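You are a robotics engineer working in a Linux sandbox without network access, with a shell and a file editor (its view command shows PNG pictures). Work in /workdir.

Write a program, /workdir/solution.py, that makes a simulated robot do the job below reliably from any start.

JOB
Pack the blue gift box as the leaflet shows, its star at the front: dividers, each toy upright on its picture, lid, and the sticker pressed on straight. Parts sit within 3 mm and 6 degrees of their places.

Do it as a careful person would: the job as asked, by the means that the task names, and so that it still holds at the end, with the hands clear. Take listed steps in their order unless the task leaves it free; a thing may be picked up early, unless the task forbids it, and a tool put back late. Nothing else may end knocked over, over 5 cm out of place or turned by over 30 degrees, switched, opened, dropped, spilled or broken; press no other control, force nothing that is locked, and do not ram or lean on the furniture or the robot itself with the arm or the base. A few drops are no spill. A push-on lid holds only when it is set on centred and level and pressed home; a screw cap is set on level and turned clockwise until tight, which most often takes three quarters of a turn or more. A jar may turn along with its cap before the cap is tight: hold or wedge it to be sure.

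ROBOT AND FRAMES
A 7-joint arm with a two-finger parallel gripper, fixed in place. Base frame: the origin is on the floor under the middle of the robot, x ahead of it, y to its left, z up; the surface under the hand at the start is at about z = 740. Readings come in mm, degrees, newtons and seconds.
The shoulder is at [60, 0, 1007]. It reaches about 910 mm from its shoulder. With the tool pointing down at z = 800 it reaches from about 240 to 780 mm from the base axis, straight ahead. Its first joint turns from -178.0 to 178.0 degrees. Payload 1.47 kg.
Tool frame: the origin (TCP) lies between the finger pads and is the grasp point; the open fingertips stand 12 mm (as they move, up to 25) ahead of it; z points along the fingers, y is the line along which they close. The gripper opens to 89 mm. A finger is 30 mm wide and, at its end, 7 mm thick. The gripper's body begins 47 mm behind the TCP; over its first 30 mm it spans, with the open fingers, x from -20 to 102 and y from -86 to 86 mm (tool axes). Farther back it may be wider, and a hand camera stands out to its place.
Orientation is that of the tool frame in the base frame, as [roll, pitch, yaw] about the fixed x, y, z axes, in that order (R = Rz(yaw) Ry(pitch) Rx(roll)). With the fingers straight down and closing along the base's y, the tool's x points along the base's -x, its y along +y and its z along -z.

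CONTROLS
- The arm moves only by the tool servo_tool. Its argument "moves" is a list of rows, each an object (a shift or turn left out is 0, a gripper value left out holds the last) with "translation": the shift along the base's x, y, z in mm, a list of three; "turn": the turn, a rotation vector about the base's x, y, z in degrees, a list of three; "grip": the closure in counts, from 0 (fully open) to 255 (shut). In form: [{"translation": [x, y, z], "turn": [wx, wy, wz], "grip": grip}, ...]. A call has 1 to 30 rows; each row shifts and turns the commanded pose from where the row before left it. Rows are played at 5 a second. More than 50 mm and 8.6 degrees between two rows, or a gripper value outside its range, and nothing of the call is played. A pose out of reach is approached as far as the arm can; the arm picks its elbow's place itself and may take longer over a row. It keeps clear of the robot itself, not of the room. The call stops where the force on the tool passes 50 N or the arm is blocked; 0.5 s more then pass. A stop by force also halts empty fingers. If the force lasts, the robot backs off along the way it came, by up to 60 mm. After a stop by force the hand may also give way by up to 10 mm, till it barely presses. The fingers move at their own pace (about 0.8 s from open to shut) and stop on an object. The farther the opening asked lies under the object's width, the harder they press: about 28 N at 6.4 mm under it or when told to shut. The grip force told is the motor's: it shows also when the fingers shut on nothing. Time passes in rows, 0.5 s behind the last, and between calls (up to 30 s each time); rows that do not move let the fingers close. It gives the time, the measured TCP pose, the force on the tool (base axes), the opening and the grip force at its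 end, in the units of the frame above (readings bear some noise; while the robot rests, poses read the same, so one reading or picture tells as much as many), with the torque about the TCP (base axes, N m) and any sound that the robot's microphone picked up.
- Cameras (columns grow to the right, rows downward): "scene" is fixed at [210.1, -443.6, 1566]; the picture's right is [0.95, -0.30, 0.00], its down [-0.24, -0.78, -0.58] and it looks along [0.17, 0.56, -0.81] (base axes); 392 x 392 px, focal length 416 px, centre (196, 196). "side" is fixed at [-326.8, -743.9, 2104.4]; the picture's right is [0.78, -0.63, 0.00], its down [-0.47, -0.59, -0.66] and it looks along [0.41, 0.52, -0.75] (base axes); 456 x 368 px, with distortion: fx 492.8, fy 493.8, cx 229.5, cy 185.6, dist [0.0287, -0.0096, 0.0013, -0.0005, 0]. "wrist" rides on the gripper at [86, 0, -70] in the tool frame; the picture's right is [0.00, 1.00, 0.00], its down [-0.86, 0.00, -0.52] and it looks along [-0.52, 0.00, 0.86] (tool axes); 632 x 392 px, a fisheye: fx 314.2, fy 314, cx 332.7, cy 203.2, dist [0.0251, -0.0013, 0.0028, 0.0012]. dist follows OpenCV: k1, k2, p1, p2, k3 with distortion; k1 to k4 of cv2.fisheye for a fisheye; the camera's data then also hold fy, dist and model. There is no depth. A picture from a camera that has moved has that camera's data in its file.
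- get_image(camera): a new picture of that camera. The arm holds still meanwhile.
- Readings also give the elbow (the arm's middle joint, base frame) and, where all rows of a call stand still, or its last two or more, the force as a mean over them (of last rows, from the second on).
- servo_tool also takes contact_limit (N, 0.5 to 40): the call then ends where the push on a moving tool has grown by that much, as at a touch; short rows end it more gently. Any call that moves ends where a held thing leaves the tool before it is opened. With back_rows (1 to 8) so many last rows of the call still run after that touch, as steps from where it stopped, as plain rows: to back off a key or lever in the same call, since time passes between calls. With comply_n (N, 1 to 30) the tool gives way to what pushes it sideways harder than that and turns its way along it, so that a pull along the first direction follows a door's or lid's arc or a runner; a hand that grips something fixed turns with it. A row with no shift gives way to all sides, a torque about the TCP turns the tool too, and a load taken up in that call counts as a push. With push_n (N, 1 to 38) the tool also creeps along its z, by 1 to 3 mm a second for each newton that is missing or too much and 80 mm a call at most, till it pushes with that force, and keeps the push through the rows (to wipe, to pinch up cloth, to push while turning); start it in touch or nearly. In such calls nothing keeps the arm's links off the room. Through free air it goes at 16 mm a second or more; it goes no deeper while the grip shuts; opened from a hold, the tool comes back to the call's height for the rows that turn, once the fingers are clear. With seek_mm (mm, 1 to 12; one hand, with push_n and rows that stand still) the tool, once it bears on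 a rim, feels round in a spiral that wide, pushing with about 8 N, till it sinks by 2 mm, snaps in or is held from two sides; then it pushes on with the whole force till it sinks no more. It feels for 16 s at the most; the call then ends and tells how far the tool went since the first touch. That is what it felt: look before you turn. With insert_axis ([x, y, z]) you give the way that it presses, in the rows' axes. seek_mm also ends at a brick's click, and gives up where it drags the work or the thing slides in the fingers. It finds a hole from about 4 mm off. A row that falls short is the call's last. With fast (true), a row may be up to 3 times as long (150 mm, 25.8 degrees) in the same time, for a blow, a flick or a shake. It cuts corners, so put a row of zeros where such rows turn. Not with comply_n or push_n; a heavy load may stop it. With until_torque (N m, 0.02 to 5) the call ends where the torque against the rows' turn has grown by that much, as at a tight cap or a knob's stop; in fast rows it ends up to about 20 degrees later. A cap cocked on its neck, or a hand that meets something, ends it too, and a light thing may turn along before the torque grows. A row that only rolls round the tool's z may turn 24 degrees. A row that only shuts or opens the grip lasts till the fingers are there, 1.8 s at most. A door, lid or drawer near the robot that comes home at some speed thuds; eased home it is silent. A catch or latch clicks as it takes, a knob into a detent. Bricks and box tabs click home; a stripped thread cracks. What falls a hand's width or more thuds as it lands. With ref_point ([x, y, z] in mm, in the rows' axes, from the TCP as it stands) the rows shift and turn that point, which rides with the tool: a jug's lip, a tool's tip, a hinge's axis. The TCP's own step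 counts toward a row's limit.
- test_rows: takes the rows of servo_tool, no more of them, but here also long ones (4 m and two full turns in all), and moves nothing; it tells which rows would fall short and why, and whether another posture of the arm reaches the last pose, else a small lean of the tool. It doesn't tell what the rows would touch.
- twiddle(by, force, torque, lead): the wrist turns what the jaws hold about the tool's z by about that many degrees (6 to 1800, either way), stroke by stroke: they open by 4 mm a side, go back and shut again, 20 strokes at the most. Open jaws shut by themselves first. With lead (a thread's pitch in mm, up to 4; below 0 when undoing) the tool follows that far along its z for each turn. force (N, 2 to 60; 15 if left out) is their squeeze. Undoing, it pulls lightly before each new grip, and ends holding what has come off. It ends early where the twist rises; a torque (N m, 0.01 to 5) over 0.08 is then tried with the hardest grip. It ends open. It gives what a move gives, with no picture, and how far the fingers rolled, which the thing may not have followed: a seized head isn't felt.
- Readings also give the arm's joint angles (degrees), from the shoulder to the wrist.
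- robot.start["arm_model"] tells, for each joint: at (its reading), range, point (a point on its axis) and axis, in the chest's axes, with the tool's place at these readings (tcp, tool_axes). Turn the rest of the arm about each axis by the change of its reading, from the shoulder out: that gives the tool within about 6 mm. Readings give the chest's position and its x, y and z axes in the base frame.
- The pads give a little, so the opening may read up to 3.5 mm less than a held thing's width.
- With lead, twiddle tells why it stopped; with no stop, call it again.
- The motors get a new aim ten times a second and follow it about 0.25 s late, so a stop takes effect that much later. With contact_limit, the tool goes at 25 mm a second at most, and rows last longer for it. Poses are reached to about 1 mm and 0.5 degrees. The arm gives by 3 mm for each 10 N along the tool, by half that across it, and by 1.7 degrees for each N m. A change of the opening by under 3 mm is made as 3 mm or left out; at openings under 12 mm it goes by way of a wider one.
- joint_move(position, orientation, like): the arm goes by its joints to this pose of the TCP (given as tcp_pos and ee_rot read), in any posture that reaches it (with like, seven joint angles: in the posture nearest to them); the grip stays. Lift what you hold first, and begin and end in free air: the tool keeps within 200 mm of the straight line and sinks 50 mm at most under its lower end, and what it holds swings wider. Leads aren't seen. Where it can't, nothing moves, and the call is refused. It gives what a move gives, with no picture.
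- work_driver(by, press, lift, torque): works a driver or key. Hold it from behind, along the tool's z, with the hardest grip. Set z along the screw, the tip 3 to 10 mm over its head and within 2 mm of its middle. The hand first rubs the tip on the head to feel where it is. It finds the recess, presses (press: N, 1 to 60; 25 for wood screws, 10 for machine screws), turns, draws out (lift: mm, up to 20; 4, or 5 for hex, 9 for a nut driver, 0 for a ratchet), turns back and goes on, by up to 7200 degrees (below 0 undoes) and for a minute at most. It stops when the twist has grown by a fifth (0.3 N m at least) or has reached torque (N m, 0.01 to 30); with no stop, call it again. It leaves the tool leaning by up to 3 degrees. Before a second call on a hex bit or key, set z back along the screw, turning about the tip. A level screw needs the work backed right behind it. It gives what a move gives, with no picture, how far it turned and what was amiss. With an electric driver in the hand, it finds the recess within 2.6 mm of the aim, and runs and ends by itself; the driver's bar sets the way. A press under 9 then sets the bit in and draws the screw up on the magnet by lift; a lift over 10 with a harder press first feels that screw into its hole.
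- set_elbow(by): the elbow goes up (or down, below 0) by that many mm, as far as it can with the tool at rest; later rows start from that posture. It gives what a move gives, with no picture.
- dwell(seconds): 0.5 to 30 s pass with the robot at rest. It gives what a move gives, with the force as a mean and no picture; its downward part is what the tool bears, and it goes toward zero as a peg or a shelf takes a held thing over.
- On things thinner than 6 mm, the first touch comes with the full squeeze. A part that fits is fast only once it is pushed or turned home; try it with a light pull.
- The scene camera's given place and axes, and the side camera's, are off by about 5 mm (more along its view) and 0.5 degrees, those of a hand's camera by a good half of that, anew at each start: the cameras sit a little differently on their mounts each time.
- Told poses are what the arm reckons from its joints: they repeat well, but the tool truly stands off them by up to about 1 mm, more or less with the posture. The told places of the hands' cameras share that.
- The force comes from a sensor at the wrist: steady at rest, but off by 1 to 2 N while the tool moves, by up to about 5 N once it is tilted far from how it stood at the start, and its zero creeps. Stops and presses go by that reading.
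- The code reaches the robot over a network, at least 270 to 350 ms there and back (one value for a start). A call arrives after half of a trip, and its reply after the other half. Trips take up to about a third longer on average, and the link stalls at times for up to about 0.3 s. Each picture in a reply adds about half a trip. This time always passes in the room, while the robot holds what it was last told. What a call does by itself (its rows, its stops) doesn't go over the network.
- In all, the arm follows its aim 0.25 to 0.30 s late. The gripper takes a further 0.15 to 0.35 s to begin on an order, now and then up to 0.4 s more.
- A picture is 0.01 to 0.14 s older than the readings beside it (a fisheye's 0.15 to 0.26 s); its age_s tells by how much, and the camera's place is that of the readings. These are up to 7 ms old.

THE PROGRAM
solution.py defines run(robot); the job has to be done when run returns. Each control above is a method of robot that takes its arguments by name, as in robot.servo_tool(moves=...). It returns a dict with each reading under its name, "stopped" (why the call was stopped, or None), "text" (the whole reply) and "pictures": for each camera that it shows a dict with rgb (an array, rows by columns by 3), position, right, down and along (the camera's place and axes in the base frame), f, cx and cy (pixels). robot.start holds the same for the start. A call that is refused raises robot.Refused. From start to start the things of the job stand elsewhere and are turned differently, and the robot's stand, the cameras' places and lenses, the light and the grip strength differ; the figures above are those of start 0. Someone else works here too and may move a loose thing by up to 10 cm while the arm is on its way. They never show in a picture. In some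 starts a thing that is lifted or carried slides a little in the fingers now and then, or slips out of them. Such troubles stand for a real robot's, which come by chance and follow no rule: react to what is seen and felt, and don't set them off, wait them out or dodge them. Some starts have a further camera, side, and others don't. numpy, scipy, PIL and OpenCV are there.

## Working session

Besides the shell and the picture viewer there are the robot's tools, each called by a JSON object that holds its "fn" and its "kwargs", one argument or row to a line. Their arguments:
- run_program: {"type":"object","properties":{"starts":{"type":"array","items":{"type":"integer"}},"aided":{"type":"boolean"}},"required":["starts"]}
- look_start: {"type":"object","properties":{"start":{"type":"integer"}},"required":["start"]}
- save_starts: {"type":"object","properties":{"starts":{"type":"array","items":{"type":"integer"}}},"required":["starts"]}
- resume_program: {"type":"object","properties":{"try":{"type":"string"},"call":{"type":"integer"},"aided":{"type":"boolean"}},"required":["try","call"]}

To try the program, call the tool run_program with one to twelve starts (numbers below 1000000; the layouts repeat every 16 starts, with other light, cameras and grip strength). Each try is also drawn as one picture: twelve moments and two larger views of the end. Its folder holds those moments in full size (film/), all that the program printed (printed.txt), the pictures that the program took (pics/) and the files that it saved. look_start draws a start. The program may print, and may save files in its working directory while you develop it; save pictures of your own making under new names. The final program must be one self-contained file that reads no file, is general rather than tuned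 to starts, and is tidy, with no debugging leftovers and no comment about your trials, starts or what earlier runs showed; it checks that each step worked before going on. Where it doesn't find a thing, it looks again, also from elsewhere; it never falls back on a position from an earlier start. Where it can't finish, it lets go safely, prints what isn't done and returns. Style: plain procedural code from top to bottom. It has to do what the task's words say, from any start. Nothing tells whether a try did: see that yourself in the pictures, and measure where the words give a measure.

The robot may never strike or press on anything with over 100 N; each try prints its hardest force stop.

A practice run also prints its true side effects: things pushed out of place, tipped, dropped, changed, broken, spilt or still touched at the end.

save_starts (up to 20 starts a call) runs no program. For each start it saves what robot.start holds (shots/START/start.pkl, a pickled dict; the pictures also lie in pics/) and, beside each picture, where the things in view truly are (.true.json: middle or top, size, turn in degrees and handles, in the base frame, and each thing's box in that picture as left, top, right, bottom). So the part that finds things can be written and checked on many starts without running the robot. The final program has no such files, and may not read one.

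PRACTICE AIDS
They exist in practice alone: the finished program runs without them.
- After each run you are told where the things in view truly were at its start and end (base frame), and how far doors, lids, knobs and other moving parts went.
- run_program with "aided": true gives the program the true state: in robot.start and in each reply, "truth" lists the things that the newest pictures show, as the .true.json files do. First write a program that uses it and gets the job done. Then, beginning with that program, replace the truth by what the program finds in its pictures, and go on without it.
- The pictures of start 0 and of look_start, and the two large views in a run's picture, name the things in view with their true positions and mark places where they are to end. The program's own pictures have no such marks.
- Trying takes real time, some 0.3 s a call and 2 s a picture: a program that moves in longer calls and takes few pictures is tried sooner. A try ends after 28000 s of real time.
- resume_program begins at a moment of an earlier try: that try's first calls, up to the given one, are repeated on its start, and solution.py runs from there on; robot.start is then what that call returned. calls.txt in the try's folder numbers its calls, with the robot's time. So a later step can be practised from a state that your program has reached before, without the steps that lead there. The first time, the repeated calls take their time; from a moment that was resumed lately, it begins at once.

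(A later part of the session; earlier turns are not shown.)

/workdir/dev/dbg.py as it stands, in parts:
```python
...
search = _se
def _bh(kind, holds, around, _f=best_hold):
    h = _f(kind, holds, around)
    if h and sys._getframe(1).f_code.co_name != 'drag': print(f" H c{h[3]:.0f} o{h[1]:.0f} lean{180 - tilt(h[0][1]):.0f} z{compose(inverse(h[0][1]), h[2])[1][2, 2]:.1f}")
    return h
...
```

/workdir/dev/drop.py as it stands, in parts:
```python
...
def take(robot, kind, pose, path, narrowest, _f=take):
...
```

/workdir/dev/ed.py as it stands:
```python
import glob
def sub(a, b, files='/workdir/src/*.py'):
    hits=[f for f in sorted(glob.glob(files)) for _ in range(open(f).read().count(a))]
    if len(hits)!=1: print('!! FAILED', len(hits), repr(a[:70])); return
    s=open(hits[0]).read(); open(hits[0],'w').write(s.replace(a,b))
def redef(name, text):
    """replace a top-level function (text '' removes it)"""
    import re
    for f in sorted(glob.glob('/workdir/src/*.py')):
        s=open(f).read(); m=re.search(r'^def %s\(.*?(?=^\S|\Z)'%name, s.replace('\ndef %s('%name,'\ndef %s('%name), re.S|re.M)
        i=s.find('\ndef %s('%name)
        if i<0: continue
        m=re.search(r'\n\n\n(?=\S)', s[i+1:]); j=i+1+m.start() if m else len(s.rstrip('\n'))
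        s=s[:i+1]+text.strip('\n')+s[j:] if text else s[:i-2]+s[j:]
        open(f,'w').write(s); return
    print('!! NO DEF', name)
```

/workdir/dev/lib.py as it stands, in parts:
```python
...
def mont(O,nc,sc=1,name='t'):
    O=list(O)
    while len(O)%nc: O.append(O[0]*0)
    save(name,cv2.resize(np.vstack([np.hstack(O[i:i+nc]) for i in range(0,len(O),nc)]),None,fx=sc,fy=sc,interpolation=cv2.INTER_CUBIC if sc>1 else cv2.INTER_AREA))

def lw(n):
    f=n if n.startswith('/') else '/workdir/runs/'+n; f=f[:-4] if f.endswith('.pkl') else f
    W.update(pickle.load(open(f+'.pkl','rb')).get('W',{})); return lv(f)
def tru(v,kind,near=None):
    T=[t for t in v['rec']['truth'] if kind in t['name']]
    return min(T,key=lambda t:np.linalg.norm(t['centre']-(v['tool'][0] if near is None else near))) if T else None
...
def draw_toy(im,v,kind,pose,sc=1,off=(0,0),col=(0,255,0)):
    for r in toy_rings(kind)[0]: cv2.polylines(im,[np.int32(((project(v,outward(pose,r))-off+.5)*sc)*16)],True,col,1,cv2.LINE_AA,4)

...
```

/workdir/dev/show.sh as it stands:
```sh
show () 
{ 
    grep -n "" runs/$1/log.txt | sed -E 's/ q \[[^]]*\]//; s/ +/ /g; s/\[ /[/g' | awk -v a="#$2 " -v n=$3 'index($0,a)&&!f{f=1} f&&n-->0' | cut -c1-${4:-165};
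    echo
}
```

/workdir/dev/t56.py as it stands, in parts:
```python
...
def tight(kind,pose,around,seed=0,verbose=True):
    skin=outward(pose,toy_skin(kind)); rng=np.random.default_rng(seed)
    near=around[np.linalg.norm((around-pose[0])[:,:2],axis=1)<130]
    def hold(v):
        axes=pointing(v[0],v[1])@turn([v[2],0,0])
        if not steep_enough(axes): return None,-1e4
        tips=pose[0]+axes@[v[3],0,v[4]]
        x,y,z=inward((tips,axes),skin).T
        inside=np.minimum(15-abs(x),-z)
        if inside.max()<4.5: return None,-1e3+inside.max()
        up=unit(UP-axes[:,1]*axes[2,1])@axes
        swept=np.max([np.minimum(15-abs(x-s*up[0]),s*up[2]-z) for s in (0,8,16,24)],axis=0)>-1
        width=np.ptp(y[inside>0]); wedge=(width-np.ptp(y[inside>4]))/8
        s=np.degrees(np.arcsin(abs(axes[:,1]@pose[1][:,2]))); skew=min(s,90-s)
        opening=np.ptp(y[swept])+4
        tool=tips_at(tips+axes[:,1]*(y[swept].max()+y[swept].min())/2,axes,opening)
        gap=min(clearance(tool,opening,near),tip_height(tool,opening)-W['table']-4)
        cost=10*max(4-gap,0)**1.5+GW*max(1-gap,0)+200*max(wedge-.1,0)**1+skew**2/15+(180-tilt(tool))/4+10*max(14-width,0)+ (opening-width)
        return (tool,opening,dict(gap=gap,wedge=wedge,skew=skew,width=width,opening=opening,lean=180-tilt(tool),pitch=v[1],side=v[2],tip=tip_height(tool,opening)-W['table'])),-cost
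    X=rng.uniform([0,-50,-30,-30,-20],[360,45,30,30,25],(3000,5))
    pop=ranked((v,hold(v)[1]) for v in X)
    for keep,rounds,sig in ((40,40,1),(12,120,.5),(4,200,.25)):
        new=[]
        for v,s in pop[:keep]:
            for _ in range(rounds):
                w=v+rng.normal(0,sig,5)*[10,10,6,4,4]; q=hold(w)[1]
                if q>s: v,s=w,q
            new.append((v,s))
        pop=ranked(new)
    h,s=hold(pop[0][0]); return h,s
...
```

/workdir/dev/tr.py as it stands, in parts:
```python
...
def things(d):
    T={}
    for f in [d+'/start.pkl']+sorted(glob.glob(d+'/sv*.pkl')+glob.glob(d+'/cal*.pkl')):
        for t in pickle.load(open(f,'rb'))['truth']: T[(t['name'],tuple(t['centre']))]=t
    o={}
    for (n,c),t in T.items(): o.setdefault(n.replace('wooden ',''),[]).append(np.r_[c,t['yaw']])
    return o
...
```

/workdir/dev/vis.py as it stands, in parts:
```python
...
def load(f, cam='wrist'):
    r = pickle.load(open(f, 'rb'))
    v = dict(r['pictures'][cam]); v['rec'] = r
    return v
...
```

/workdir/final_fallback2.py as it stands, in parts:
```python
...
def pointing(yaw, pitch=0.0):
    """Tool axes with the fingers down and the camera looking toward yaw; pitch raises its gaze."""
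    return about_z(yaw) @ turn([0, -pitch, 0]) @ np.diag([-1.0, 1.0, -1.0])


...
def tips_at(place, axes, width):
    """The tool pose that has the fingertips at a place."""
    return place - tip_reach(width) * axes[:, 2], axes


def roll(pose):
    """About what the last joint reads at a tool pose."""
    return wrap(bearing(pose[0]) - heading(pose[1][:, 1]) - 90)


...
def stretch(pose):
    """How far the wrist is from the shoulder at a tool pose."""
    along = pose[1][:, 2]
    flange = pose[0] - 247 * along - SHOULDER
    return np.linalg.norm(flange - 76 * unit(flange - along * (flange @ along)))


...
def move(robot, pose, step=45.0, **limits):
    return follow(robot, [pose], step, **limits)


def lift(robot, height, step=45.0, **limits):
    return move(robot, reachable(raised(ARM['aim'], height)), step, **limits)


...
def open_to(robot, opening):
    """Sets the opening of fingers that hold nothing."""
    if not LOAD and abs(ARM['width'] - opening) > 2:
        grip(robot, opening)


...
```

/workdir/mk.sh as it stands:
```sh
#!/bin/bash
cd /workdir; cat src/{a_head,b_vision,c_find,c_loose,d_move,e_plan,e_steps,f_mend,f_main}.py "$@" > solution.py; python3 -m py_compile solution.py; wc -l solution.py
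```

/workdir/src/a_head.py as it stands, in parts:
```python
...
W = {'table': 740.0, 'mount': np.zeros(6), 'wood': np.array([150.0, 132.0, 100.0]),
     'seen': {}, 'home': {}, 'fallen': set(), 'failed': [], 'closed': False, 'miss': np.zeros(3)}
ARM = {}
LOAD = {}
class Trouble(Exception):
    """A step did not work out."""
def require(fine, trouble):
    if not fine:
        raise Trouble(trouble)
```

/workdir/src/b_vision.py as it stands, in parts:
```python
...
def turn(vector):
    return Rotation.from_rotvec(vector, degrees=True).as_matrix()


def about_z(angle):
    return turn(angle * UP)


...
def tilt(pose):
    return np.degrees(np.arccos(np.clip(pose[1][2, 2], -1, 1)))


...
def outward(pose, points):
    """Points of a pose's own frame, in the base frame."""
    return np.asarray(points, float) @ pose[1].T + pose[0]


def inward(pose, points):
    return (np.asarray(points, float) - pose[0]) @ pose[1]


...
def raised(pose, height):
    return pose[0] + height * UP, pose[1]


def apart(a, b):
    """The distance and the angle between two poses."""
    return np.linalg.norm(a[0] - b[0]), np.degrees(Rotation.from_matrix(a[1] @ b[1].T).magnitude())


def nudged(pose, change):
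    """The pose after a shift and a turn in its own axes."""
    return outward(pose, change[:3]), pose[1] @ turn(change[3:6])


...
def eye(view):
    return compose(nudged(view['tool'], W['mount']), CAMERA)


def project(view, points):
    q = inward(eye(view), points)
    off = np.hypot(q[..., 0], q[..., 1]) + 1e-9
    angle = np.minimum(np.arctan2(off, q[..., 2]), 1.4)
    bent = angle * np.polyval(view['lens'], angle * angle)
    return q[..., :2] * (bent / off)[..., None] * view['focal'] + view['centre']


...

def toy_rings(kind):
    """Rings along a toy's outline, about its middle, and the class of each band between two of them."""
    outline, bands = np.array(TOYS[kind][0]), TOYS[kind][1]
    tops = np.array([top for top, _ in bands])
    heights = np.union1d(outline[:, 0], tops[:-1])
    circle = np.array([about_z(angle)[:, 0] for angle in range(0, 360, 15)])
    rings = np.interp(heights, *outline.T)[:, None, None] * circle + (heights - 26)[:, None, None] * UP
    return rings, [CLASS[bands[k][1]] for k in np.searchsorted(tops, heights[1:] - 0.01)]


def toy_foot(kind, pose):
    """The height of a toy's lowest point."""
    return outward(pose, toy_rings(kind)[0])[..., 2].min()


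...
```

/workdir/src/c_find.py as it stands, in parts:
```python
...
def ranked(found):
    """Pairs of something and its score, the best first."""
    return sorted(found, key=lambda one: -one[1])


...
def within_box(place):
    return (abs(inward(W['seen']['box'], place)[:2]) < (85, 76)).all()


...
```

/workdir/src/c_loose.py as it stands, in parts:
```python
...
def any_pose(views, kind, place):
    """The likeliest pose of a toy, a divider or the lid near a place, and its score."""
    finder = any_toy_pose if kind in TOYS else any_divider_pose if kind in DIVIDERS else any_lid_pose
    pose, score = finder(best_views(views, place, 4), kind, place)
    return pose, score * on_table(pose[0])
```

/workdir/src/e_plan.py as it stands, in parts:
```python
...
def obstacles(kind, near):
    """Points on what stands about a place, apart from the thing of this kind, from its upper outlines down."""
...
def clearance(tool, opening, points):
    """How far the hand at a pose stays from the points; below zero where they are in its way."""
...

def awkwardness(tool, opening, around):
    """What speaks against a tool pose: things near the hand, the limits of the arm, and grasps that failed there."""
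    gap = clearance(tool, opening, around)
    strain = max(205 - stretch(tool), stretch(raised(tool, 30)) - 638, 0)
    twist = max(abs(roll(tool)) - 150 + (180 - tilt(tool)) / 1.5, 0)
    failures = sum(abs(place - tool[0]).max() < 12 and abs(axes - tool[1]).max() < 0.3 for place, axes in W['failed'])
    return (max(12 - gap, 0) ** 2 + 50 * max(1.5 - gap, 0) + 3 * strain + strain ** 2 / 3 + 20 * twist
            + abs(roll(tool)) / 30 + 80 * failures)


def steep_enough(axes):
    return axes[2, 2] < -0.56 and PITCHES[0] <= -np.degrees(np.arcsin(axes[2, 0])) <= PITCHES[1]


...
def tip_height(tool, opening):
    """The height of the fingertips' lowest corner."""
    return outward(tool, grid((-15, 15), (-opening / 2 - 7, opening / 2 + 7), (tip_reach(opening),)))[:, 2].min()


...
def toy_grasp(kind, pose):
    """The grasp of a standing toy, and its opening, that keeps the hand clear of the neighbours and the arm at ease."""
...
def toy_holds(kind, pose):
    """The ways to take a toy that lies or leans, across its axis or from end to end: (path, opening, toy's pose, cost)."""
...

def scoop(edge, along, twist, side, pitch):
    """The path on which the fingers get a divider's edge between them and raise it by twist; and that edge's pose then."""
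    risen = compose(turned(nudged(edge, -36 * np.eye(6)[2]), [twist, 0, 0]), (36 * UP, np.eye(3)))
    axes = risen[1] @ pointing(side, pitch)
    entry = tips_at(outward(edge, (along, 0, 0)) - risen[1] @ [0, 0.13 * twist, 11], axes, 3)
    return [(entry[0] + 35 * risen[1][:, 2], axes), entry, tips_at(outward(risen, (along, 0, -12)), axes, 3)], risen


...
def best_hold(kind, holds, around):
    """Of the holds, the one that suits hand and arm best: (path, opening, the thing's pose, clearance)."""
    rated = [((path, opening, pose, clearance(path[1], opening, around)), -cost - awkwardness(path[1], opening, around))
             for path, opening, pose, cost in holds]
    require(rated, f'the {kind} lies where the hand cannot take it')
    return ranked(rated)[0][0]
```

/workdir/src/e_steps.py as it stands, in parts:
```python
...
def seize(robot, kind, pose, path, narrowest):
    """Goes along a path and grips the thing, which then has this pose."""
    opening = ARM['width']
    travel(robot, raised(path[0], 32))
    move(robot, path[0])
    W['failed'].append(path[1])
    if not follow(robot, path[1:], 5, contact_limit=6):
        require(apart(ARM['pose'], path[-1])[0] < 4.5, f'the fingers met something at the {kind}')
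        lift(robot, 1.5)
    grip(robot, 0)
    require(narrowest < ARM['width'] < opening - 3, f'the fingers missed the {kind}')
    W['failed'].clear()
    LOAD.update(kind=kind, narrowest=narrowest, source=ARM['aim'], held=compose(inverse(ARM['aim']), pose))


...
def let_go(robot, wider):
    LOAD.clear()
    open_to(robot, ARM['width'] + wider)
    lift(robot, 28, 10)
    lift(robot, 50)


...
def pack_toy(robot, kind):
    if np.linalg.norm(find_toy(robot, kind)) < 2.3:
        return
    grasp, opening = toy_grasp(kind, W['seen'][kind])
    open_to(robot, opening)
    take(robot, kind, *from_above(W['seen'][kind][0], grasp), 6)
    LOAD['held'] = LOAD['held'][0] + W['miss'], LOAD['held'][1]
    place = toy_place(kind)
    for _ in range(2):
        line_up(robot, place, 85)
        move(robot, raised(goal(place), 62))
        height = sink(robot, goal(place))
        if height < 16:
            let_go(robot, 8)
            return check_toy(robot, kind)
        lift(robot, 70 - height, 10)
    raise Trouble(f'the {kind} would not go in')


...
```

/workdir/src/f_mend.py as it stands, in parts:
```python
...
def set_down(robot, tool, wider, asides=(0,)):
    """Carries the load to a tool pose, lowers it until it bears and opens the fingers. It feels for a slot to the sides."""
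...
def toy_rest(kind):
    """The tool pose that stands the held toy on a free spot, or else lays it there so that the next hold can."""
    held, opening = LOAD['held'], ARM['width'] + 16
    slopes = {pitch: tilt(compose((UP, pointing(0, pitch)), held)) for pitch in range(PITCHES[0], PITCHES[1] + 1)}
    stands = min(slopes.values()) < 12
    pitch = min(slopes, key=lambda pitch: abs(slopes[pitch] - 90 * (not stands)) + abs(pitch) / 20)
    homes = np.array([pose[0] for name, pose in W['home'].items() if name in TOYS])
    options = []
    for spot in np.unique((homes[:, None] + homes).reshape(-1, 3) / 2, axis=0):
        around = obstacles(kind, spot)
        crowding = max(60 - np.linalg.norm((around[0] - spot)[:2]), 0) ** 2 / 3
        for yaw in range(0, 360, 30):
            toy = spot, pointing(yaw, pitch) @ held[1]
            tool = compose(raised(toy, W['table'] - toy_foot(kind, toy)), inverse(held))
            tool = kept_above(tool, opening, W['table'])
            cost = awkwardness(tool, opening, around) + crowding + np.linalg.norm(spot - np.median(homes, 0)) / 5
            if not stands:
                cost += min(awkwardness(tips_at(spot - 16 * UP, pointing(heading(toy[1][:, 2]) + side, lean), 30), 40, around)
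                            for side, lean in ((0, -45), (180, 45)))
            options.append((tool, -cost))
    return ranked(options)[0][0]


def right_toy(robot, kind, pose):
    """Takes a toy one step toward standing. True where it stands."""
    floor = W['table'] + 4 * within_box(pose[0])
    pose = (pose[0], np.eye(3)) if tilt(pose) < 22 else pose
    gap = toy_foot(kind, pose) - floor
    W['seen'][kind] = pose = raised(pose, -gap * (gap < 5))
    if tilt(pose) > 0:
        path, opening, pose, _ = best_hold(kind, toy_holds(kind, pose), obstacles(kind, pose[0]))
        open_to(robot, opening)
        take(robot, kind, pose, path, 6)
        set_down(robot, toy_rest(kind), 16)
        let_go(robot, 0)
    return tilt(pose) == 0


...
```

```bash
cd /workdir/dev; python3 - <<'E'
from ed import *
sub('''def toy_rings(kind):
    """Rings along''','''def toy_rings(kind, step=15):
    """Rings along''')
sub('''    circle = np.array([about_z(angle)[:, 0] for angle in range(0, 360, 15)])
    rings''','''    circle = np.array([about_z(angle)[:, 0] for angle in range(0, 360, step)])
    rings''')
sub('''def scoop(edge''','''def snug_hold(kind, pose, around):
    """A hold, from a random search, for a toy that has little room: (path, opening, toy's pose, clearance)."""
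    rings = toy_rings(kind, 6)[0]
    skin = outward(pose, np.linspace(rings[:-1], rings[1:], 15).reshape(-1, 3))
    random = np.random.default_rng(len(W['failed']))

    def rated(values):
        yaw, pitch, lean, aside, depth = values
        axes = pointing(yaw, pitch) @ turn([lean, 0, 0])
        tips = pose[0] + axes @ [aside, 0, depth]
        x, y, z = inward((tips, axes), skin).T
        inside = np.minimum(15 - abs(x), -z)
        if inside.max() < 4 or not steep_enough(axes):
            return (values, None), -1e6
        spanned, gripped, bitten = (y[inside > margin] for margin in (-1, 0, 3))
        opening = np.ptp(spanned) + 4
        tool = tips_at(tips + axes[:, 1] * (spanned.max() + spanned.min()) / 2, axes, opening)
        gap = min(clearance(tool, opening, around), tip_height(tool, opening) - W['table'])
        skew = np.degrees(np.arcsin(abs(axes[:, 1] @ pose[1][:, 2])))
        cost = (25 * max(np.ptp(gripped) - np.ptp(bitten), 0.5) + 25 * max(14 - np.ptp(gripped), 0) + opening - np.ptp(gripped)
                + min(skew, 90 - skew) ** 2 / 15 + (180 - tilt(tool)) / 4 + 10 * max(4 - gap, 0) ** 2 + effort(tool))
        return (values, ([nudged(tool, -45 * np.eye(6)[2]), tool], opening, pose, gap)), -cost

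    found = [rated(values) for values in random.uniform(-1, 1, (3000, 5)) * [180, 45, 30, 30, 25]]
    for keep, rounds, step in ((40, 40, 4), (12, 120, 2), (4, 200, 1)):
        found = ranked(found)[:keep]
        for _ in range(rounds):
            tried = [rated(values + random.normal(0, step, 5) * [2.5, 2.5, 1.5, 1, 1]) for (values, _), _ in found]
            found = [ranked(pair)[0] for pair in zip(found, tried)]
    return ranked(found)[0][0][1]


def scoop(edge''')
redef('awkwardness','''
def effort(tool):
    """What speaks against a tool pose in free air: the limits of the arm, and grasps that failed there."""
    strain = max(205 - stretch(tool), stretch(raised(tool, 30)) - 638, 0)
    twist = max(abs(roll(tool)) - 150 + (180 - tilt(tool)) / 1.5, 0)
    failures = sum(abs(place - tool[0]).max() < 12 and abs(axes - tool[1]).max() < 0.3 for place, axes in W['failed'])
    return 3 * strain + strain ** 2 / 3 + 20 * twist + abs(roll(tool)) / 30 + 80 * failures


def awkwardness(tool, opening, around):
    """What speaks against a tool pose among things."""
    gap = clearance(tool, opening, around)
    return max(12 - gap, 0) ** 2 + 50 * max(1.5 - gap, 0) + effort(tool)
''')
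redef('right_toy','''
def shift_toy(robot, kind, pose):
    """Takes a toy, however it lies, to a free spot. It ends standing where the hold allows that."""
    W['fallen'].add(kind)
    around = obstacles(kind, pose[0])
    hold = best_hold(kind, toy_holds(kind, pose), around)
    path, opening, pose, gap = hold if hold[3] > 2.5 else snug_hold(kind, pose, around)
    require(gap > -1, f'the {kind} lies where the hand cannot take it')
    open_to(robot, opening)
    take(robot, kind, pose, path, 6)
    set_down(robot, toy_rest(kind), 16)
    let_go(robot, 0)


def right_toy(robot, kind, pose):
    """Takes a toy one step toward standing. True where it stands."""
    floor = W['table'] + 4 * within_box(pose[0])
    pose = (pose[0], np.eye(3)) if tilt(pose) < 22 else pose
    gap = toy_foot(kind, pose) - floor
    W['seen'][kind] = pose = raised(pose, -gap * (gap < 5))
    if tilt(pose) > 0:
        shift_toy(robot, kind, pose)
    return tilt(pose) == 0
''')
sub('''    grasp, opening = toy_grasp(kind, W['seen'][kind])
    open_to(robot, opening)
''','''    grasp, opening = toy_grasp(kind, W['seen'][kind])
    if clearance(grasp, opening, obstacles(kind, grasp[0])) < 1:
        shift_toy(robot, kind, W['seen'][kind])
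        raise Trouble(f'the {kind} stood too close to something')
    open_to(robot, opening)
''')
sub('''        require(apart(ARM['pose'], path[-1])[0] < 4.5, f'the fingers met something at the {kind}')
        lift(robot, 1.5)
''','''        near = apart(ARM['pose'], path[-1])[0] < 4.5
        move(robot, raised(ARM['aim'], 1.5) if near else path[0], 10)
        require(near, f'the fingers met something at the {kind}')
''')
sub("around[0] - spot)[:2]), 0)","(around - spot)[:, :2], axis=1).min(), 0)")
sub("np.linalg.norm(((around","np.linalg.norm((around")
E
grep -n "crowding =" ../src/*.py; grep -n "around\[0\]\|around\[:" ../src/*.py
cat > t57.py <<'E'
from t32 import *
def desc(h): 
    t=h[0][1]; return f"gap {h[3]:.1f} open {h[1]:.1f} lean {180-tilt(t):.0f} tip {tip_height(t,h[1])-W['table']:.0f} skew {np.degrees(np.arcsin(abs(t[1][:,1]@h[2][1][:,2]))):.0f} roll {roll(t):.0f}"
for run,kind,P,w in pickle.load(open('cases.pkl','rb')):
    W.update(w); around=obstacles(kind,P[0]); t=time.time()
    print(run,kind,len(around),'grid',desc(best_hold(kind,toy_holds(kind,P),around)),f'{time.time()-t:.0f}s')
    for seed in (0,1,2):
        t=time.time(); h=snug_hold(kind,P,around); print('    ',desc(h),f'{time.time()-t:.0f}s'); W['failed'].append(h[0][1])
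E
python3 t57.py
```

```text
../src/f_mend.py:69:        crowding = max(60 - np.linalg.norm((around - spot)[:, :2], axis=1).min(), 0) ** 2 / 3
../src/e_plan.py:78:    around = around[(around[:, 2] > tips[2] - 15) & (np.linalg.norm(around - tips, axis=1) < 220)]
../src/f_mend.py:54:    tool = min(tools, key=lambda one: awkwardness(one, 0, around[around[:, 2] > home[0][2] + 5]))
051_start272 skittle 7372 grid gap -1.9 open 24.4 lean 26 tip 28 skew 0 roll -80 3s
     gap 4.1 open 21.4 lean 13 tip 35 skew 2 roll 94 8s
     gap 4.0 open 21.4 lean 14 tip 33 skew 1 roll -88 7s
     gap 3.6 open 21.3 lean 18 tip 35 skew 9 roll -79 7s
051_start273 skittle 6758 grid gap -0.5 open 24.4 lean 40 tip 32 skew 0 roll -28 4s
     gap 4.2 open 21.4 lean 1 tip 45 skew 1 roll -25 8s
     gap 3.8 open 21.3 lean 7 tip 44 skew 7 roll 18 7s
     gap 4.1 open 21.3 lean 9 tip 44 skew 8 roll -49 7s
051_start274 skittle 8041 grid gap -7.5 open 41.7 lean 48 tip 40 skew 0 roll -79 1s
     gap 3.6 open 32.9 lean 33 tip 42 skew 14 roll 122 8s
     gap 3.2 open 33.6 lean 34 tip 42 skew 3 roll -71 8s
     gap 3.5 open 32.8 lean 35 tip 41 skew 13 roll 90 8s
051_start275 tree 7071 grid gap -6.8 open 35.5 lean 13 tip 19 skew 0 roll -32 2s
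     gap 0.4 open 23.3 lean 14 tip 33 skew 3 roll -36 5s
     gap 2.1 open 20.7 lean 1 tip 42 skew 24 roll -11 5s
     gap 1.6 open 27.8 lean 40 tip 30 skew 22 roll -59 5s
050_start270 skittle 7241 grid gap -6.8 open 34.7 lean 1 tip 17 skew 0 roll 76 2s
     gap 1.0 open 24.5 lean 16 tip 27 skew 20 roll 97 6s
     gap 1.3 open 25.1 lean 16 tip 27 skew 25 roll -77 6s
     gap 0.2 open 27.2 lean 34 tip 26 skew 19 roll -84 6s
```

```bash
cd /workdir/dev; python3 - <<'E'
from ed import *
sub("    random = np.random.default_rng(len(W['failed']))\n","")
sub("for values in random.uniform(-1, 1, (3000, 5))","for values in np.random.uniform(-1, 1, (3000, 5))")
sub("rated(values + random.normal(0, step, 5)","rated(values + np.random.normal(0, step, 5)")
sub('''def _bh(kind''','''def _sn(kind, pose, around, _f=snug_hold):
    h = _f(kind, pose, around); t = h[0][1]
    print(f" N c{h[3]:.1f} o{h[1]:.0f} lean{180 - tilt(t):.0f} tip{tip_height(t, h[1]) - W['table']:.0f} skew{np.degrees(np.arcsin(abs(t[1][:, 1] @ h[2][1][:, 2]))):.0f}")
    return h
snug_hold = _sn
def _bh(kind''','/workdir/dev/dbg.py')
E
cat > mkres2.py <<'E'
import sys,pickle,base64,zlib
S=[]
for a in sys.argv[1:]:
    run,p=a.split('/'); r=pickle.load(open(f'/workdir/runs/{run}/{p}.pkl','rb')); S.append((r['p'],r['W'],r['LOAD'])); print(run,r['call'],r['W']['fallen'])
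b=base64.b64encode(zlib.compress(pickle.dumps(S))).decode()
open('/workdir/dev/res.py','w').write(f'''
def study_table(robot):
    import base64, zlib, pickle
    S = pickle.loads(zlib.decompress(base64.b64decode("{b}")))
    _, w, load = min(S, key=lambda s: np.linalg.norm(s[0] - ARM['pose'][0]))
    W.update(w); LOAD.update(load); W['survey'] = []
''')
E
cat > only_fallen.py <<'E'
def fit_divider(robot, kind): pass
def close_lid(robot): raise SystemExit
def pack_toy(robot, kind, _f=pack_toy):
    W.setdefault('todo', set(W['fallen']) or {'skittle'})
    if kind in W['todo'] or (within_box(W['seen'][kind][0]) and W.get('was')):
        _f(robot, kind); W['was'] = 1
E
python3 mkres2.py 051_start272/p062 051_start273/p080 051_start274/p052 051_start275/p058 050_start270/p138; cd ..; ./mk.sh dev/res.py dev/only_fallen.py dev/dbg.py
```

```text
051_start272 388 {'skittle'}
051_start273 466 {'skittle'}
051_start274 320 {'skittle'}
051_start275 345 {'tree'}
050_start270 704 {'skittle'}
2013 solution.py
```

{"fn": "resume_program", "kwargs": {
  "try": "051_start272",
  "call": 388,
  "aided": true
}}

```text
start 272: the program ran to its end; ended at 1117 s after 152 calls; force stops 0; side effects: none; picture: runs/052_start272/film.png
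truly, at the start (base frame, mm): toy gift box middle [479.0, 163.0, 771.0], turned -89.0 degrees; long divider middle [356.0, 451.0, 763.0], turned -77.0 degrees; short divider middle [323.0, 444.0, 763.0], turned -77.0 degrees; long divider middle [423.0, 466.0, 763.0], turned -77.0 degrees; short divider middle [390.0, 459.0, 763.0], turned -77.0 degrees; wooden skittle middle [333.0, -241.0, 766.0], turned -172.0 degrees; wooden tree middle [415.0, -26.0, 766.0], turned -120.0 degrees; wooden rocket middle [562.0, -111.0, 766.0], turned -168.0 degrees; wooden bell middle [590.0, 23.0, 766.0], turned 13.0 degrees; wooden lighthouse middle [356.0, 197.0, 766.0], turned 69.0 degrees; wooden toadstool middle [279.0, 25.0, 766.0], turned -101.0 degrees; wooden drum middle [290.0, 252.0, 763.0], turned -27.0 degrees; wooden cupcake middle [349.0, 280.0, 766.0], turned -160.0 degrees; wooden tower middle [391.0, -210.0, 766.0], turned -69.0 degrees; ribboned lid middle [547.0, 405.0, 762.0], turned -90.0 degrees; gift sticker middle [610.0, -116.0, 816.0], turned -96.0 degrees
truly, at the end (base frame, mm): toy gift box middle [488.0, 161.0, 771.0], turned -87.0 degrees; long divider middle [512.0, 163.0, 762.0], turned -87.0 degrees; short divider middle [489.0, 133.0, 762.0], turned -177.0 degrees; long divider middle [463.0, 160.0, 762.0], turned -87.0 degrees; short divider middle [486.0, 189.0, 762.0], turned -177.0 degrees; wooden skittle middle [532.0, 219.0, 770.0], turned -20.0 degrees; wooden tree middle [537.0, 164.0, 770.0], turned -127.0 degrees; wooden rocket middle [540.0, 108.0, 770.0], turned -152.0 degrees; wooden bell middle [590.0, 23.0, 766.0], turned 13.0 degrees; wooden lighthouse middle [356.0, 197.0, 766.0], turned 69.0 degrees; wooden toadstool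 middle [279.0, 25.0, 766.0], turned -101.0 degrees; wooden drum middle [290.0, 252.0, 763.0], turned -27.0 degrees; wooden cupcake middle [349.0, 280.0, 766.0], turned -160.0 degrees; wooden tower middle [391.0, -210.0, 766.0], turned -69.0 degrees; ribboned lid middle [547.0, 405.0, 762.0], turned -90.0 degrees; gift sticker middle [610.0, -116.0, 816.0], turned -96.0 degrees
S 31 skittle box z31 t50 e2 t50
 H c-0 o24 lean40 z-0.0
 N c3.6 o21 lean1 tip37 skew0
T 38 the fingers missed the skittle
S 73 skittle box z31 t50 e2 t50
 H c-1 o24 lean40 z-0.0
 N c3.9 o21 lean9 tip36 skew1
S 122 skittle  z27 t1 e1 t0
A skittle 2.1/2.3
A skittle 2.2/2.4
toys skit 2.2/2.4 rock 0.6/0.6 tree 0.5/0.5 table 739.5
cpu 104 pics 33
```

{"fn": "resume_program", "kwargs": {
  "try": "051_start273",
  "call": 466,
  "aided": true
}}

```text
start 273: the program ran to its end; ended at 1224 s after 115 calls; force stops 0; side effects: none; picture: runs/053_start273/film.png
truly, at the start (base frame, mm): toy gift box middle [442.0, 187.0, 771.0], turned -75.0 degrees; long divider middle [303.0, 417.0, 763.0], turned -95.0 degrees; short divider middle [269.0, 420.0, 763.0], turned -95.0 degrees; long divider middle [370.0, 411.0, 763.0], turned -95.0 degrees; short divider middle [337.0, 414.0, 763.0], turned -95.0 degrees; wooden skittle middle [379.0, -6.0, 766.0], turned 26.0 degrees; wooden tree middle [453.0, -229.0, 766.0], turned 25.0 degrees; wooden rocket middle [211.0, 285.0, 766.0], turned -143.0 degrees; wooden bell middle [296.0, 58.0, 766.0], turned -89.0 degrees; wooden lighthouse middle [284.0, 258.0, 766.0], turned 53.0 degrees; wooden toadstool middle [248.0, 174.0, 766.0], turned 85.0 degrees; wooden drum middle [302.0, -101.0, 763.0], turned -166.0 degrees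; wooden cupcake middle [375.0, -146.0, 766.0], turned 30.0 degrees; wooden tower middle [519.0, 23.0, 766.0], turned -21.0 degrees; ribboned lid middle [496.0, 420.0, 762.0], turned -89.0 degrees; gift sticker middle [478.0, -115.0, 816.0], turned -75.0 degrees
truly, at the end (base frame, mm): toy gift box middle [442.0, 195.0, 771.0], turned -75.0 degrees; long divider middle [418.0, 189.0, 762.0], turned -75.0 degrees; short divider middle [449.0, 169.0, 762.0], turned -165.0 degrees; long divider middle [466.0, 201.0, 762.0], turned -75.0 degrees; short divider middle [435.0, 222.0, 762.0], turned -165.0 degrees; wooden skittle middle [475.0, 262.0, 770.0], turned -11.0 degrees; wooden tree middle [491.0, 208.0, 770.0], turned 132.0 degrees; wooden rocket middle [503.0, 154.0, 770.0], turned 169.0 degrees; wooden bell middle [296.0, 58.0, 766.0], turned -89.0 degrees; wooden lighthouse middle [284.0, 258.0, 766.0], turned 53.0 degrees; wooden toadstool middle [248.0, 174.0, 766.0], turned 85.0 degrees; wooden drum middle [302.0, -101.0, 763.0], turned -166.0 degrees; wooden cupcake middle [375.0, -146.0, 766.0], turned 30.0 degrees; wooden tower middle [519.0, 23.0, 766.0], turned -21.0 degrees; ribboned lid middle [496.0, 420.0, 762.0], turned -89.0 degrees; gift sticker middle [478.0, -115.0, 816.0], turned -75.0 degrees
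S 31 skittle box z31 t11 e3 t0
 H c-0 o24 lean40 z-0.8
 N c4.0 o21 lean1 tip44 skew1
T 51 the skittle stood too close to something
S 85 skittle  z26 t0 e1 t0
toys skit 0.8/0.8 rock 0.8/1.1 tree 1.1/1.2 table 740.1
cpu 78 pics 25
```

{"fn": "resume_program", "kwargs": {
  "try": "051_start274",
  "call": 320,
  "aided": true
}}

```text
start 274: the program ran to its end; ended at 1291 s after 288 calls; force stops 0; side effects: none; picture: runs/054_start274/film.png
truly, at the start (base frame, mm): toy gift box middle [251.0, 545.0, 771.0], turned -51.0 degrees; long divider middle [14.0, 604.0, 763.0], turned -48.0 degrees; short divider middle [-11.0, 582.0, 763.0], turned -48.0 degrees; long divider middle [65.0, 650.0, 763.0], turned -48.0 degrees; short divider middle [39.0, 627.0, 763.0], turned -48.0 degrees; wooden skittle middle [481.0, 356.0, 766.0], turned 91.0 degrees; wooden tree middle [306.0, 380.0, 766.0], turned -129.0 degrees; wooden rocket middle [424.0, 163.0, 766.0], turned -35.0 degrees; wooden bell middle [421.0, 558.0, 766.0], turned -173.0 degrees; wooden lighthouse middle [311.0, 671.0, 766.0], turned -41.0 degrees; wooden toadstool middle [479.0, 261.0, 766.0], turned 160.0 degrees; wooden drum middle [376.0, 477.0, 763.0], turned -106.0 degrees; wooden cupcake middle [340.0, 301.0, 766.0], turned 135.0 degrees; wooden tower middle [510.0, 153.0, 766.0], turned 159.0 degrees; ribboned lid middle [153.0, 749.0, 762.0], turned -48.0 degrees; gift sticker middle [517.0, 441.0, 816.0], turned -75.0 degrees
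truly, at the end (base frame, mm): toy gift box middle [267.0, 556.0, 771.0], turned -51.0 degrees; long divider middle [286.0, 571.0, 762.0], turned -51.0 degrees; short divider middle [249.0, 578.0, 762.0], turned -141.0 degrees; long divider middle [248.0, 541.0, 762.0], turned -51.0 degrees; short divider middle [284.0, 534.0, 762.0], turned -141.0 degrees; wooden skittle middle [270.0, 631.0, 770.0], turned 149.0 degrees; wooden tree middle [305.0, 587.0, 770.0], turned -173.0 degrees; wooden rocket middle [340.0, 544.0, 770.0], turned -122.0 degrees; wooden bell middle [421.0, 558.0, 766.0], turned -173.0 degrees; wooden lighthouse middle [311.0, 671.0, 766.0], turned -41.0 degrees; wooden toadstool middle [479.0, 261.0, 766.0], turned 160.0 degrees; wooden drum middle [376.0, 477.0, 763.0], turned -106.0 degrees; wooden cupcake middle [340.0, 301.0, 766.0], turned 135.0 degrees; wooden tower middle [510.0, 153.0, 766.0], turned 159.0 degrees; ribboned lid middle [153.0, 749.0, 762.0], turned -48.0 degrees; gift sticker middle [517.0, 441.0, 816.0], turned -75.0 degrees
S 31 skittle box z53 t95 e1 t94
 H c-7 o42 lean47 z-0.6
 N c3.8 o33 lean35 tip42 skew13
! 39 move<lift<take skittle 819 1: the held thing left the too
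T 39 the skittle slipped out of the fingers
S 77 skittle box z53 t65 e1 t65
 H c-2 o24 lean50 z-0.0
 N c2.9 o21 lean24 tip53 skew2
T 84 the fingers missed the skittle
S 120 skittle box z51 t77 e1 t76
 H c-5 o42 lean38 z-0.6
 N c2.7 o58 lean49 tip49 skew73
S 169 skittle  z12 t102 e1 t100
 H c5 o42 lean52 z-0.6
S 217 skittle  z27 t0 e1 t0
A rocket 7.3/7.3
toys skit 0.9/0.8 rock 0.5/0.5 tree 0.1/0.5 table 740.1
cpu 171 pics 58
```

{"fn": "resume_program", "kwargs": {
  "try": "051_start275",
  "call": 345,
  "aided": true
}}

```text
start 275: the program ran to its end; ended at 1370 s after 247 calls; force stops 0; side effects: none; picture: runs/055_start275/film.png
truly, at the start (base frame, mm): toy gift box middle [274.0, 552.0, 771.0], turned -44.0 degrees; long divider middle [35.0, 600.0, 763.0], turned -54.0 degrees; short divider middle [8.0, 580.0, 763.0], turned -54.0 degrees; long divider middle [90.0, 640.0, 763.0], turned -54.0 degrees; short divider middle [63.0, 620.0, 763.0], turned -54.0 degrees; wooden skittle middle [88.0, 474.0, 766.0], turned -151.0 degrees; wooden tree middle [351.0, 375.0, 766.0], turned -34.0 degrees; wooden rocket middle [452.0, 528.0, 766.0], turned -142.0 degrees; wooden bell middle [353.0, 205.0, 766.0], turned -49.0 degrees; wooden lighthouse middle [502.0, 358.0, 766.0], turned -20.0 degrees; wooden toadstool middle [255.0, 393.0, 766.0], turned 73.0 degrees; wooden drum middle [288.0, 307.0, 763.0], turned 162.0 degrees; wooden cupcake middle [136.0, 429.0, 766.0], turned -145.0 degrees; wooden tower middle [451.0, 428.0, 766.0], turned -115.0 degrees; ribboned lid middle [136.0, 779.0, 762.0], turned -45.0 degrees; gift sticker middle [562.0, 447.0, 816.0], turned -44.0 degrees
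truly, at the end (base frame, mm): toy gift box middle [291.0, 574.0, 771.0], turned -44.0 degrees; long divider middle [273.0, 557.0, 762.0], turned -44.0 degrees; short divider middle [270.0, 594.0, 762.0], turned -134.0 degrees; long divider middle [307.0, 592.0, 762.0], turned -44.0 degrees; short divider middle [310.0, 555.0, 762.0], turned -135.0 degrees; wooden skittle middle [88.0, 474.0, 766.0], turned -151.0 degrees; wooden tree middle [325.0, 616.0, 765.0], turned -146.0 degrees; wooden rocket middle [364.0, 569.0, 770.0], turned -163.0 degrees; wooden bell middle [353.0, 205.0, 766.0], turned -49.0 degrees; wooden lighthouse middle [502.0, 358.0, 766.0], turned -20.0 degrees; wooden toadstool middle [255.0, 393.0, 766.0], turned 73.0 degrees; wooden drum middle [288.0, 307.0, 763.0], turned 162.0 degrees; wooden cupcake middle [136.0, 429.0, 766.0], turned -145.0 degrees; wooden tower middle [451.0, 428.0, 766.0], turned -115.0 degrees; ribboned lid middle [136.0, 779.0, 762.0], turned -45.0 degrees; gift sticker middle [562.0, 447.0, 816.0], turned -44.0 degrees
S 31 tree box z30 t61 e2 t63
 H c-7 o36 lean13 z-0.5
 N c1.5 o22 lean20 tip32 skew9
T 38 the fingers missed the tree
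S 73 tree box z30 t65 e2 t68
 H c-6 o36 lean25 z-0.0
 N c2.2 o27 lean53 tip32 skew20
T 80 the fingers missed the tree
S 115 tree box z30 t65 e2 t67
 H c-7 o36 lean14 z-0.5
 N c1.8 o27 lean33 tip29 skew19
T 122 the fingers missed the tree
S 157 tree box z30 t65 e1 t68
 H c-7 o36 lean14 z-0.5
 N c0.4 o22 lean15 tip31 skew1
T 164 the fingers missed the tree
S 197 tree box z27 t73 e2 t77
 H c-5 o36 lean17 z-0.0
 N c1.3 o26 lean37 tip32 skew8
T 204 the fingers missed the tree
S 237 tree box z28 t75 e2 t76
 H c-6 o36 lean15 z-0.2
 N c1.9 o26 lean33 tip28 skew26
T 244 the fingers missed the tree
Not done: toys, lid, sticker, because the fingers missed the tree.
cpu 214 pics 55
```

```bash
cd /workdir; source dev/show.sh; show 052_start272 31 12 170; show 054_start274 31 12 170; show 054_start274 77 11 170; for c in 31 73 115 157 197 237; do show 055_start275 $c 11 170 | grep -E "seize|open_to<shift"| tail -3; done
```

```text
48:#31 p008 views_about<search<recover 
49: any_pose skittle [493.1 101.2 771.4] -> [492.2 101.3 770.1] [-4.5 49.8 -92.5] 0.82
50: #32 847s grip<open_to<shift_toy [481.1, 100.6, 893.6] F [-0.1, 0.0, 0.2] w 20.8
51: #33 848s move<lift<travel [481.3, 100.7, 929.1] F [-0.4, -0.3, -0.2] w 20.8
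52: #34 851s swing<travel<seize [493.6, 99.6, 929.9] F [-0.3, -0.2, 0.0] w 20.8
53: #35 853s move<travel<seize [493.3, 99.8, 879.2] F [-0.7, 0.1, 0.3] w 20.8
54: #36 854s move<seize<take [493.5, 99.6, 847.1] F [-0.4, 0.1, 0.2] w 20.8
55: #37 856s seize<take<shift_toy [492.6, 99.5, 802.8] F [0.2, -0.1, 0.6] w 20.8
56: #38 858s grip<seize<take [492.4, 99.4, 802.6] F [0.0, -0.1, 0.5] w 18.0
57:TROUBLE the fingers missed the skittle
58: #39 860s grip<open_to<let_go [492.3, 99.4, 802.6] F [-0.3, -0.2, 0.5] w 28.4
59: #40 861s move<lift<let_go [492.2, 99.3, 830.3] F [-0.2, 0.0, 0.3] w 28.4

48:#31 p008 views_about<search<recover 
49: any_pose skittle [322.6 570.5 791.6] -> [322.3 571.1 793. ] [-176.9 85.4 147.6] 0.88
50: #32 728s grip<open_to<shift_toy [315.9, 558.1, 893.3] F [-0.3, -1.3, -0.3] w 32.9
51: #33 729s move<lift<travel [315.9, 557.8, 930.0] F [-0.5, -1.7, -0.4] w 32.9
52: #34 732s swing<travel<seize [277.7, 553.9, 929.9] F [-0.9, -0.6, -0.6] w 32.9
53: #35 734s move<travel<seize [277.4, 555.1, 886.4] F [-0.8, 0.0, -0.6] w 32.9
54: #36 735s move<seize<take [277.2, 554.1, 854.4] F [-1.0, -0.4, -0.6] w 32.9
55: #37 738s seize<take<shift_toy [301.5, 564.8, 817.4] F [-0.9, -0.2, -0.6] w 32.9
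56: #38 739s grip<seize<take [301.2, 564.8, 817.4] F [-0.7, -0.3, -0.6] w 27.4
57: #39 740s move<lift<take [301.6, 565.7, 819.4] F [-0.9, -0.3, -0.6] w 0.0 STOP 1: the held thing left the tool; th
58:TROUBLE the skittle slipped out of the fingers
59: #40 741s grip<open_to<let_go [301.6, 565.7, 819.3] F [-0.9, -0.2, -0.5] w 10.0

113:#77 p018 views_about<search<recover 
114: any_pose skittle [330.7 575.1 792.4] -> [330.7 575.2 793.1] [-14.9 64.6 -49.3] 0.92
115: #78 832s grip<open_to<shift_toy [323.2, 562.5, 893.1] F [-0.2, -1.3, -0.4] w 21.1
116: #79 834s move<lift<travel [324.0, 562.4, 929.6] F [-0.2, -1.3, -0.8] w 21.1
117: #80 840s swing<travel<seize [324.5, 546.4, 930.3] F [-0.8, -0.3, -0.3] w 21.1
118: #81 841s move<travel<seize [324.6, 547.1, 898.5] F [-0.8, -0.4, -0.4] w 21.1
119: #82 842s move<seize<take [324.7, 546.6, 865.6] F [-0.8, -0.6, -0.4] w 21.1
120: #83 845s seize<take<shift_toy [338.5, 558.4, 825.6] F [-0.9, -0.6, -0.3] w 21.1
121: #84 847s grip<seize<take [338.5, 558.3, 825.6] F [-0.8, -0.5, -0.2] w 0.0
122:TROUBLE the fingers missed the skittle
123: #85 848s grip<open_to<let_go [338.4, 558.3, 825.6] F [-0.9, -0.5, -0.1] w 10.0

55: #36 813s move<seize<take [287.4, 599.0, 845.0] F [-0.7, -1.0, 0.1] w 21.1
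56: #37 816s seize<take<shift_toy [302.1, 596.4, 803.4] F [-0.8, -0.9, 0.1] w 21.1
57: #38 817s grip<seize<take [301.9, 596.9, 805.1] F [-0.8, -0.8, 2.3] w 0.0
117: #78 924s move<seize<take [302.2, 551.3, 826.7] F [-0.5, -0.8, 0.8] w 26.7
118: #79 927s seize<take<shift_toy [312.2, 585.2, 799.5] F [-0.6, -0.6, 0.9] w 26.7
119: #80 929s grip<seize<take [311.3, 585.7, 802.1] F [-1.4, -0.8, 4.1] w 0.0
178: #120 1035s move<seize<take [323.0, 572.6, 839.3] F [-0.4, 0.7, 1.0] w 26.7
179: #121 1037s seize<take<shift_toy [318.0, 595.8, 801.3] F [-0.5, 0.0, 2.2] w 26.7
180: #122 1039s grip<seize<take [318.8, 596.3, 805.2] F [-0.6, -0.8, 6.3] w 0.0
239: #162 1146s move<seize<take [304.2, 612.6, 846.3] F [-0.3, -0.3, -0.2] w 22.0
240: #163 1150s seize<take<shift_toy [314.6, 607.0, 801.6] F [0.1, -0.1, 0.4] w 22.0
241: #164 1152s grip<seize<take [314.7, 607.4, 801.9] F [-0.3, -0.2, 0.0] w 0.0
298: #202 1253s move<seize<take [315.3, 570.7, 837.3] F [-0.5, 0.3, 0.7] w 25.6
299: #203 1256s seize<take<shift_toy [317.7, 598.3, 801.2] F [0.0, 0.0, 0.7] w 25.6
300: #204 1258s grip<seize<take [318.0, 598.8, 803.5] F [-0.7, -0.1, 3.7] w 0.0
357: #242 1360s move<seize<take [327.4, 579.4, 838.0] F [0.2, 0.6, 0.8] w 26.0
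358: #243 1363s seize<take<shift_toy [320.0, 602.9, 801.0] F [0.2, 0.2, 2.1] w 26.0
359: #244 1365s grip<seize<take [319.7, 604.9, 804.9] F [-0.4, 1.5, 7.0] w 0.0
```

```bash
cd /workdir/dev; cat > t55.py <<'E'
from t32 import *
run,k,kind='055_start275',5,'tree'
V=[lw(f'{run}/p{j:03d}') for j in range(k,k+4)]; t=tru(V[-1],kind); print(t)
P,s=any_pose(V,kind,np.array(t['centre'])); print(P[0],tilt(P),s)
O=[]
for pose in (None,P):
  for v in V:
    c=project(v,P[0]); x,y=np.clip(c-[50,50],0,[632-100,392-100]).astype(int)
    im=cv2.resize(np.uint8(np.clip(v['raw'][y:y+100,x:x+100]*1.5,0,255)),None,fx=4,fy=4,interpolation=cv2.INTER_CUBIC)
    if pose: draw_toy(im,v,kind,pose,4,(x,y),(255,0,255))
    O.append(im)
mont(O,4,1)
E
python3 t55.py
```

```text
{'name': 'wooden tree', 'centre': [311.0, 602.0, 769.0], 'size': [36.0, 36.0, 53.0], 'yaw': -107.0, 'tilt': 63, 'foot_top_z': [737.0, 801.0]}
[310.76 600.07 770.4 ] 58.87162197633161 0.8441585818517141
```

View /workdir/v/t.png

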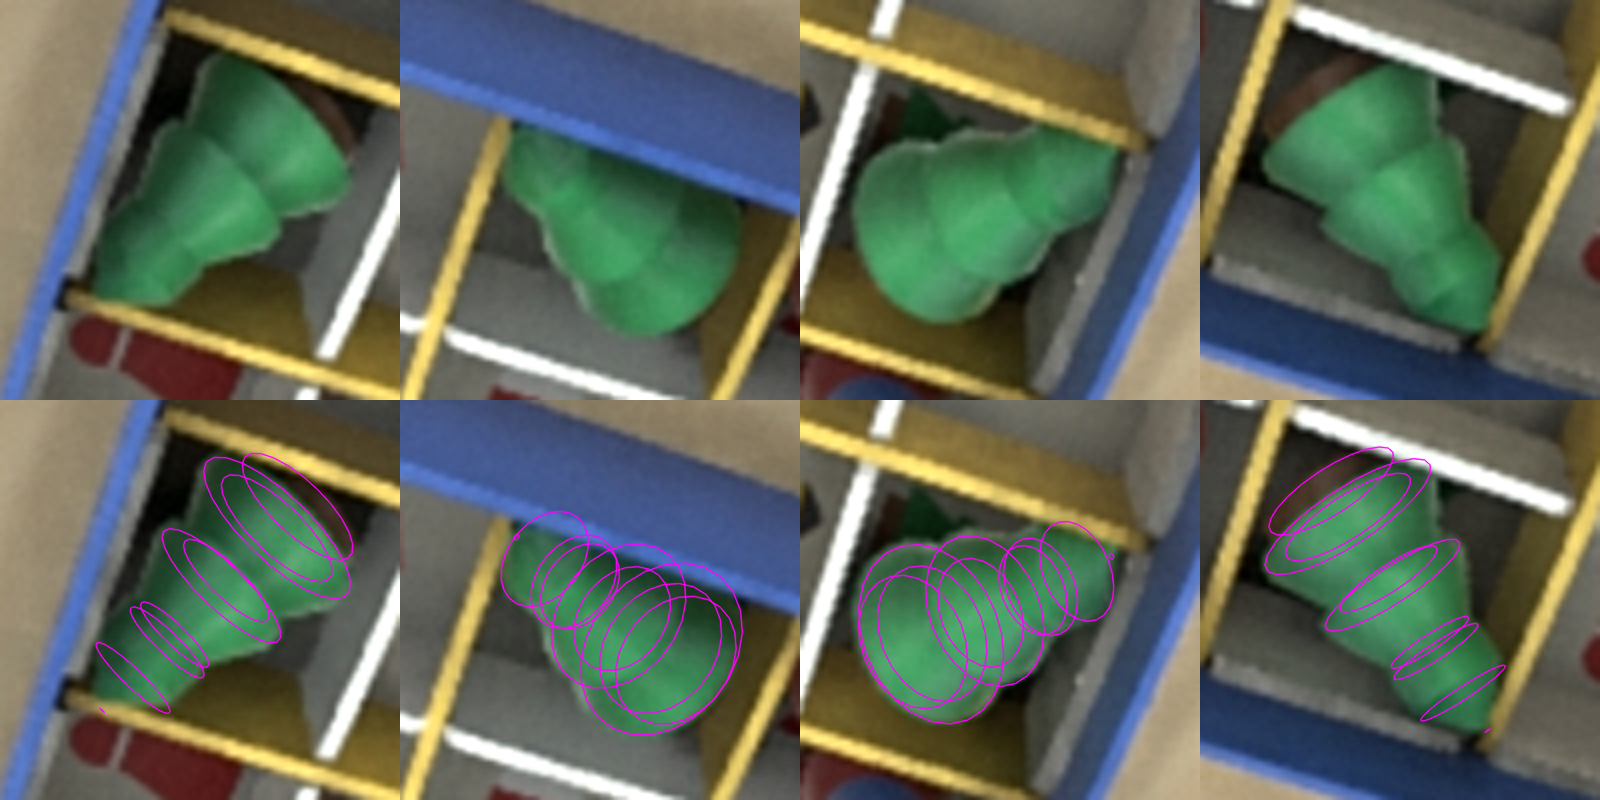

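```bash
cd /workdir/dev; python3 - <<'E'
from ed import *
sub("require(narrowest < ARM['width'] < opening - 3,","require(narrowest < ARM['width'] < opening - 1,")
sub("if inside.max() < 4 or","if inside.max() < 5 or")
sub("for margin in (-1, 0, 3))","for margin in (-1, 0, 4))")
sub("cost = (25 * max(np.ptp(gripped) - np.ptp(bitten), 0.5)","cost = (30 * max(np.ptp(gripped) - np.ptp(bitten), 0.3)")
sub("10 * max(4 - gap, 0) ** 2 + effort(tool))","6 * max(4 - gap, 0) ** 2 + effort(tool))")
sub("([nudged(tool, -45 * np.eye(6)[2]), tool], opening, pose, gap)","([nudged(tool, ahead * np.eye(6)[2]) for ahead in (-45, 0, 3.5)], opening, pose, gap)")
E
python3 t57.py; cd ..; ./mk.sh dev/res.py dev/only_fallen.py dev/dbg.py
```

```text
051_start272 skittle 7372 grid gap -1.9 open 24.4 lean 26 tip 28 skew 0 roll -80 3s
     gap 3.6 open 21.3 lean 18 tip 32 skew 6 roll 94 7s
     gap 3.3 open 21.3 lean 17 tip 32 skew 5 roll -86 7s
     gap 2.5 open 21.4 lean 1 tip 35 skew 2 roll -80 7s
051_start273 skittle 6758 grid gap -0.5 open 24.4 lean 40 tip 32 skew 0 roll -28 3s
     gap 3.4 open 21.3 lean 10 tip 39 skew 8 roll 0 7s
     gap 3.6 open 21.4 lean 1 tip 43 skew 1 roll -25 7s
     gap 3.3 open 21.3 lean 16 tip 37 skew 7 roll -55 7s
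051_start274 skittle 8041 grid gap -7.5 open 41.7 lean 48 tip 40 skew 0 roll -79 1s
     gap 2.1 open 33.9 lean 33 tip 41 skew 3 roll -71 8s
     gap 2.4 open 32.9 lean 35 tip 40 skew 15 roll 88 7s
     gap 2.7 open 33.0 lean 39 tip 39 skew 13 roll 123 7s
051_start275 tree 7071 grid gap -6.8 open 35.5 lean 13 tip 19 skew 0 roll -32 3s
     gap -0.8 open 22.5 lean 16 tip 31 skew 0 roll -32 6s
     gap -0.3 open 30.2 lean 46 tip 28 skew 16 roll -54 6s
     gap -1.6 open 32.0 lean 41 tip 25 skew 2 roll -34 6s
050_start270 skittle 7241 grid gap -6.8 open 34.7 lean 1 tip 17 skew 0 roll 76 2s
     gap -3.1 open 34.0 lean 1 tip 21 skew 0 roll 76 7s
     gap -3.0 open 33.3 lean 1 tip 20 skew 12 roll -91 7s
     gap -2.6 open 32.5 lean 32 tip 17 skew 17 roll -86 7s
2013 solution.py
```

```bash
cd /workdir/dev; python3 - <<'E'
from ed import *
sub("6 * max(4 - gap, 0) ** 2 + effort(tool))","6 * max(4 - gap, 0) ** 2 - 300 * min(gap, 0) + effort(tool))")
E
cd ..; ./mk.sh dev/res.py dev/only_fallen.py dev/dbg.py
```

```text
2013 solution.py
```

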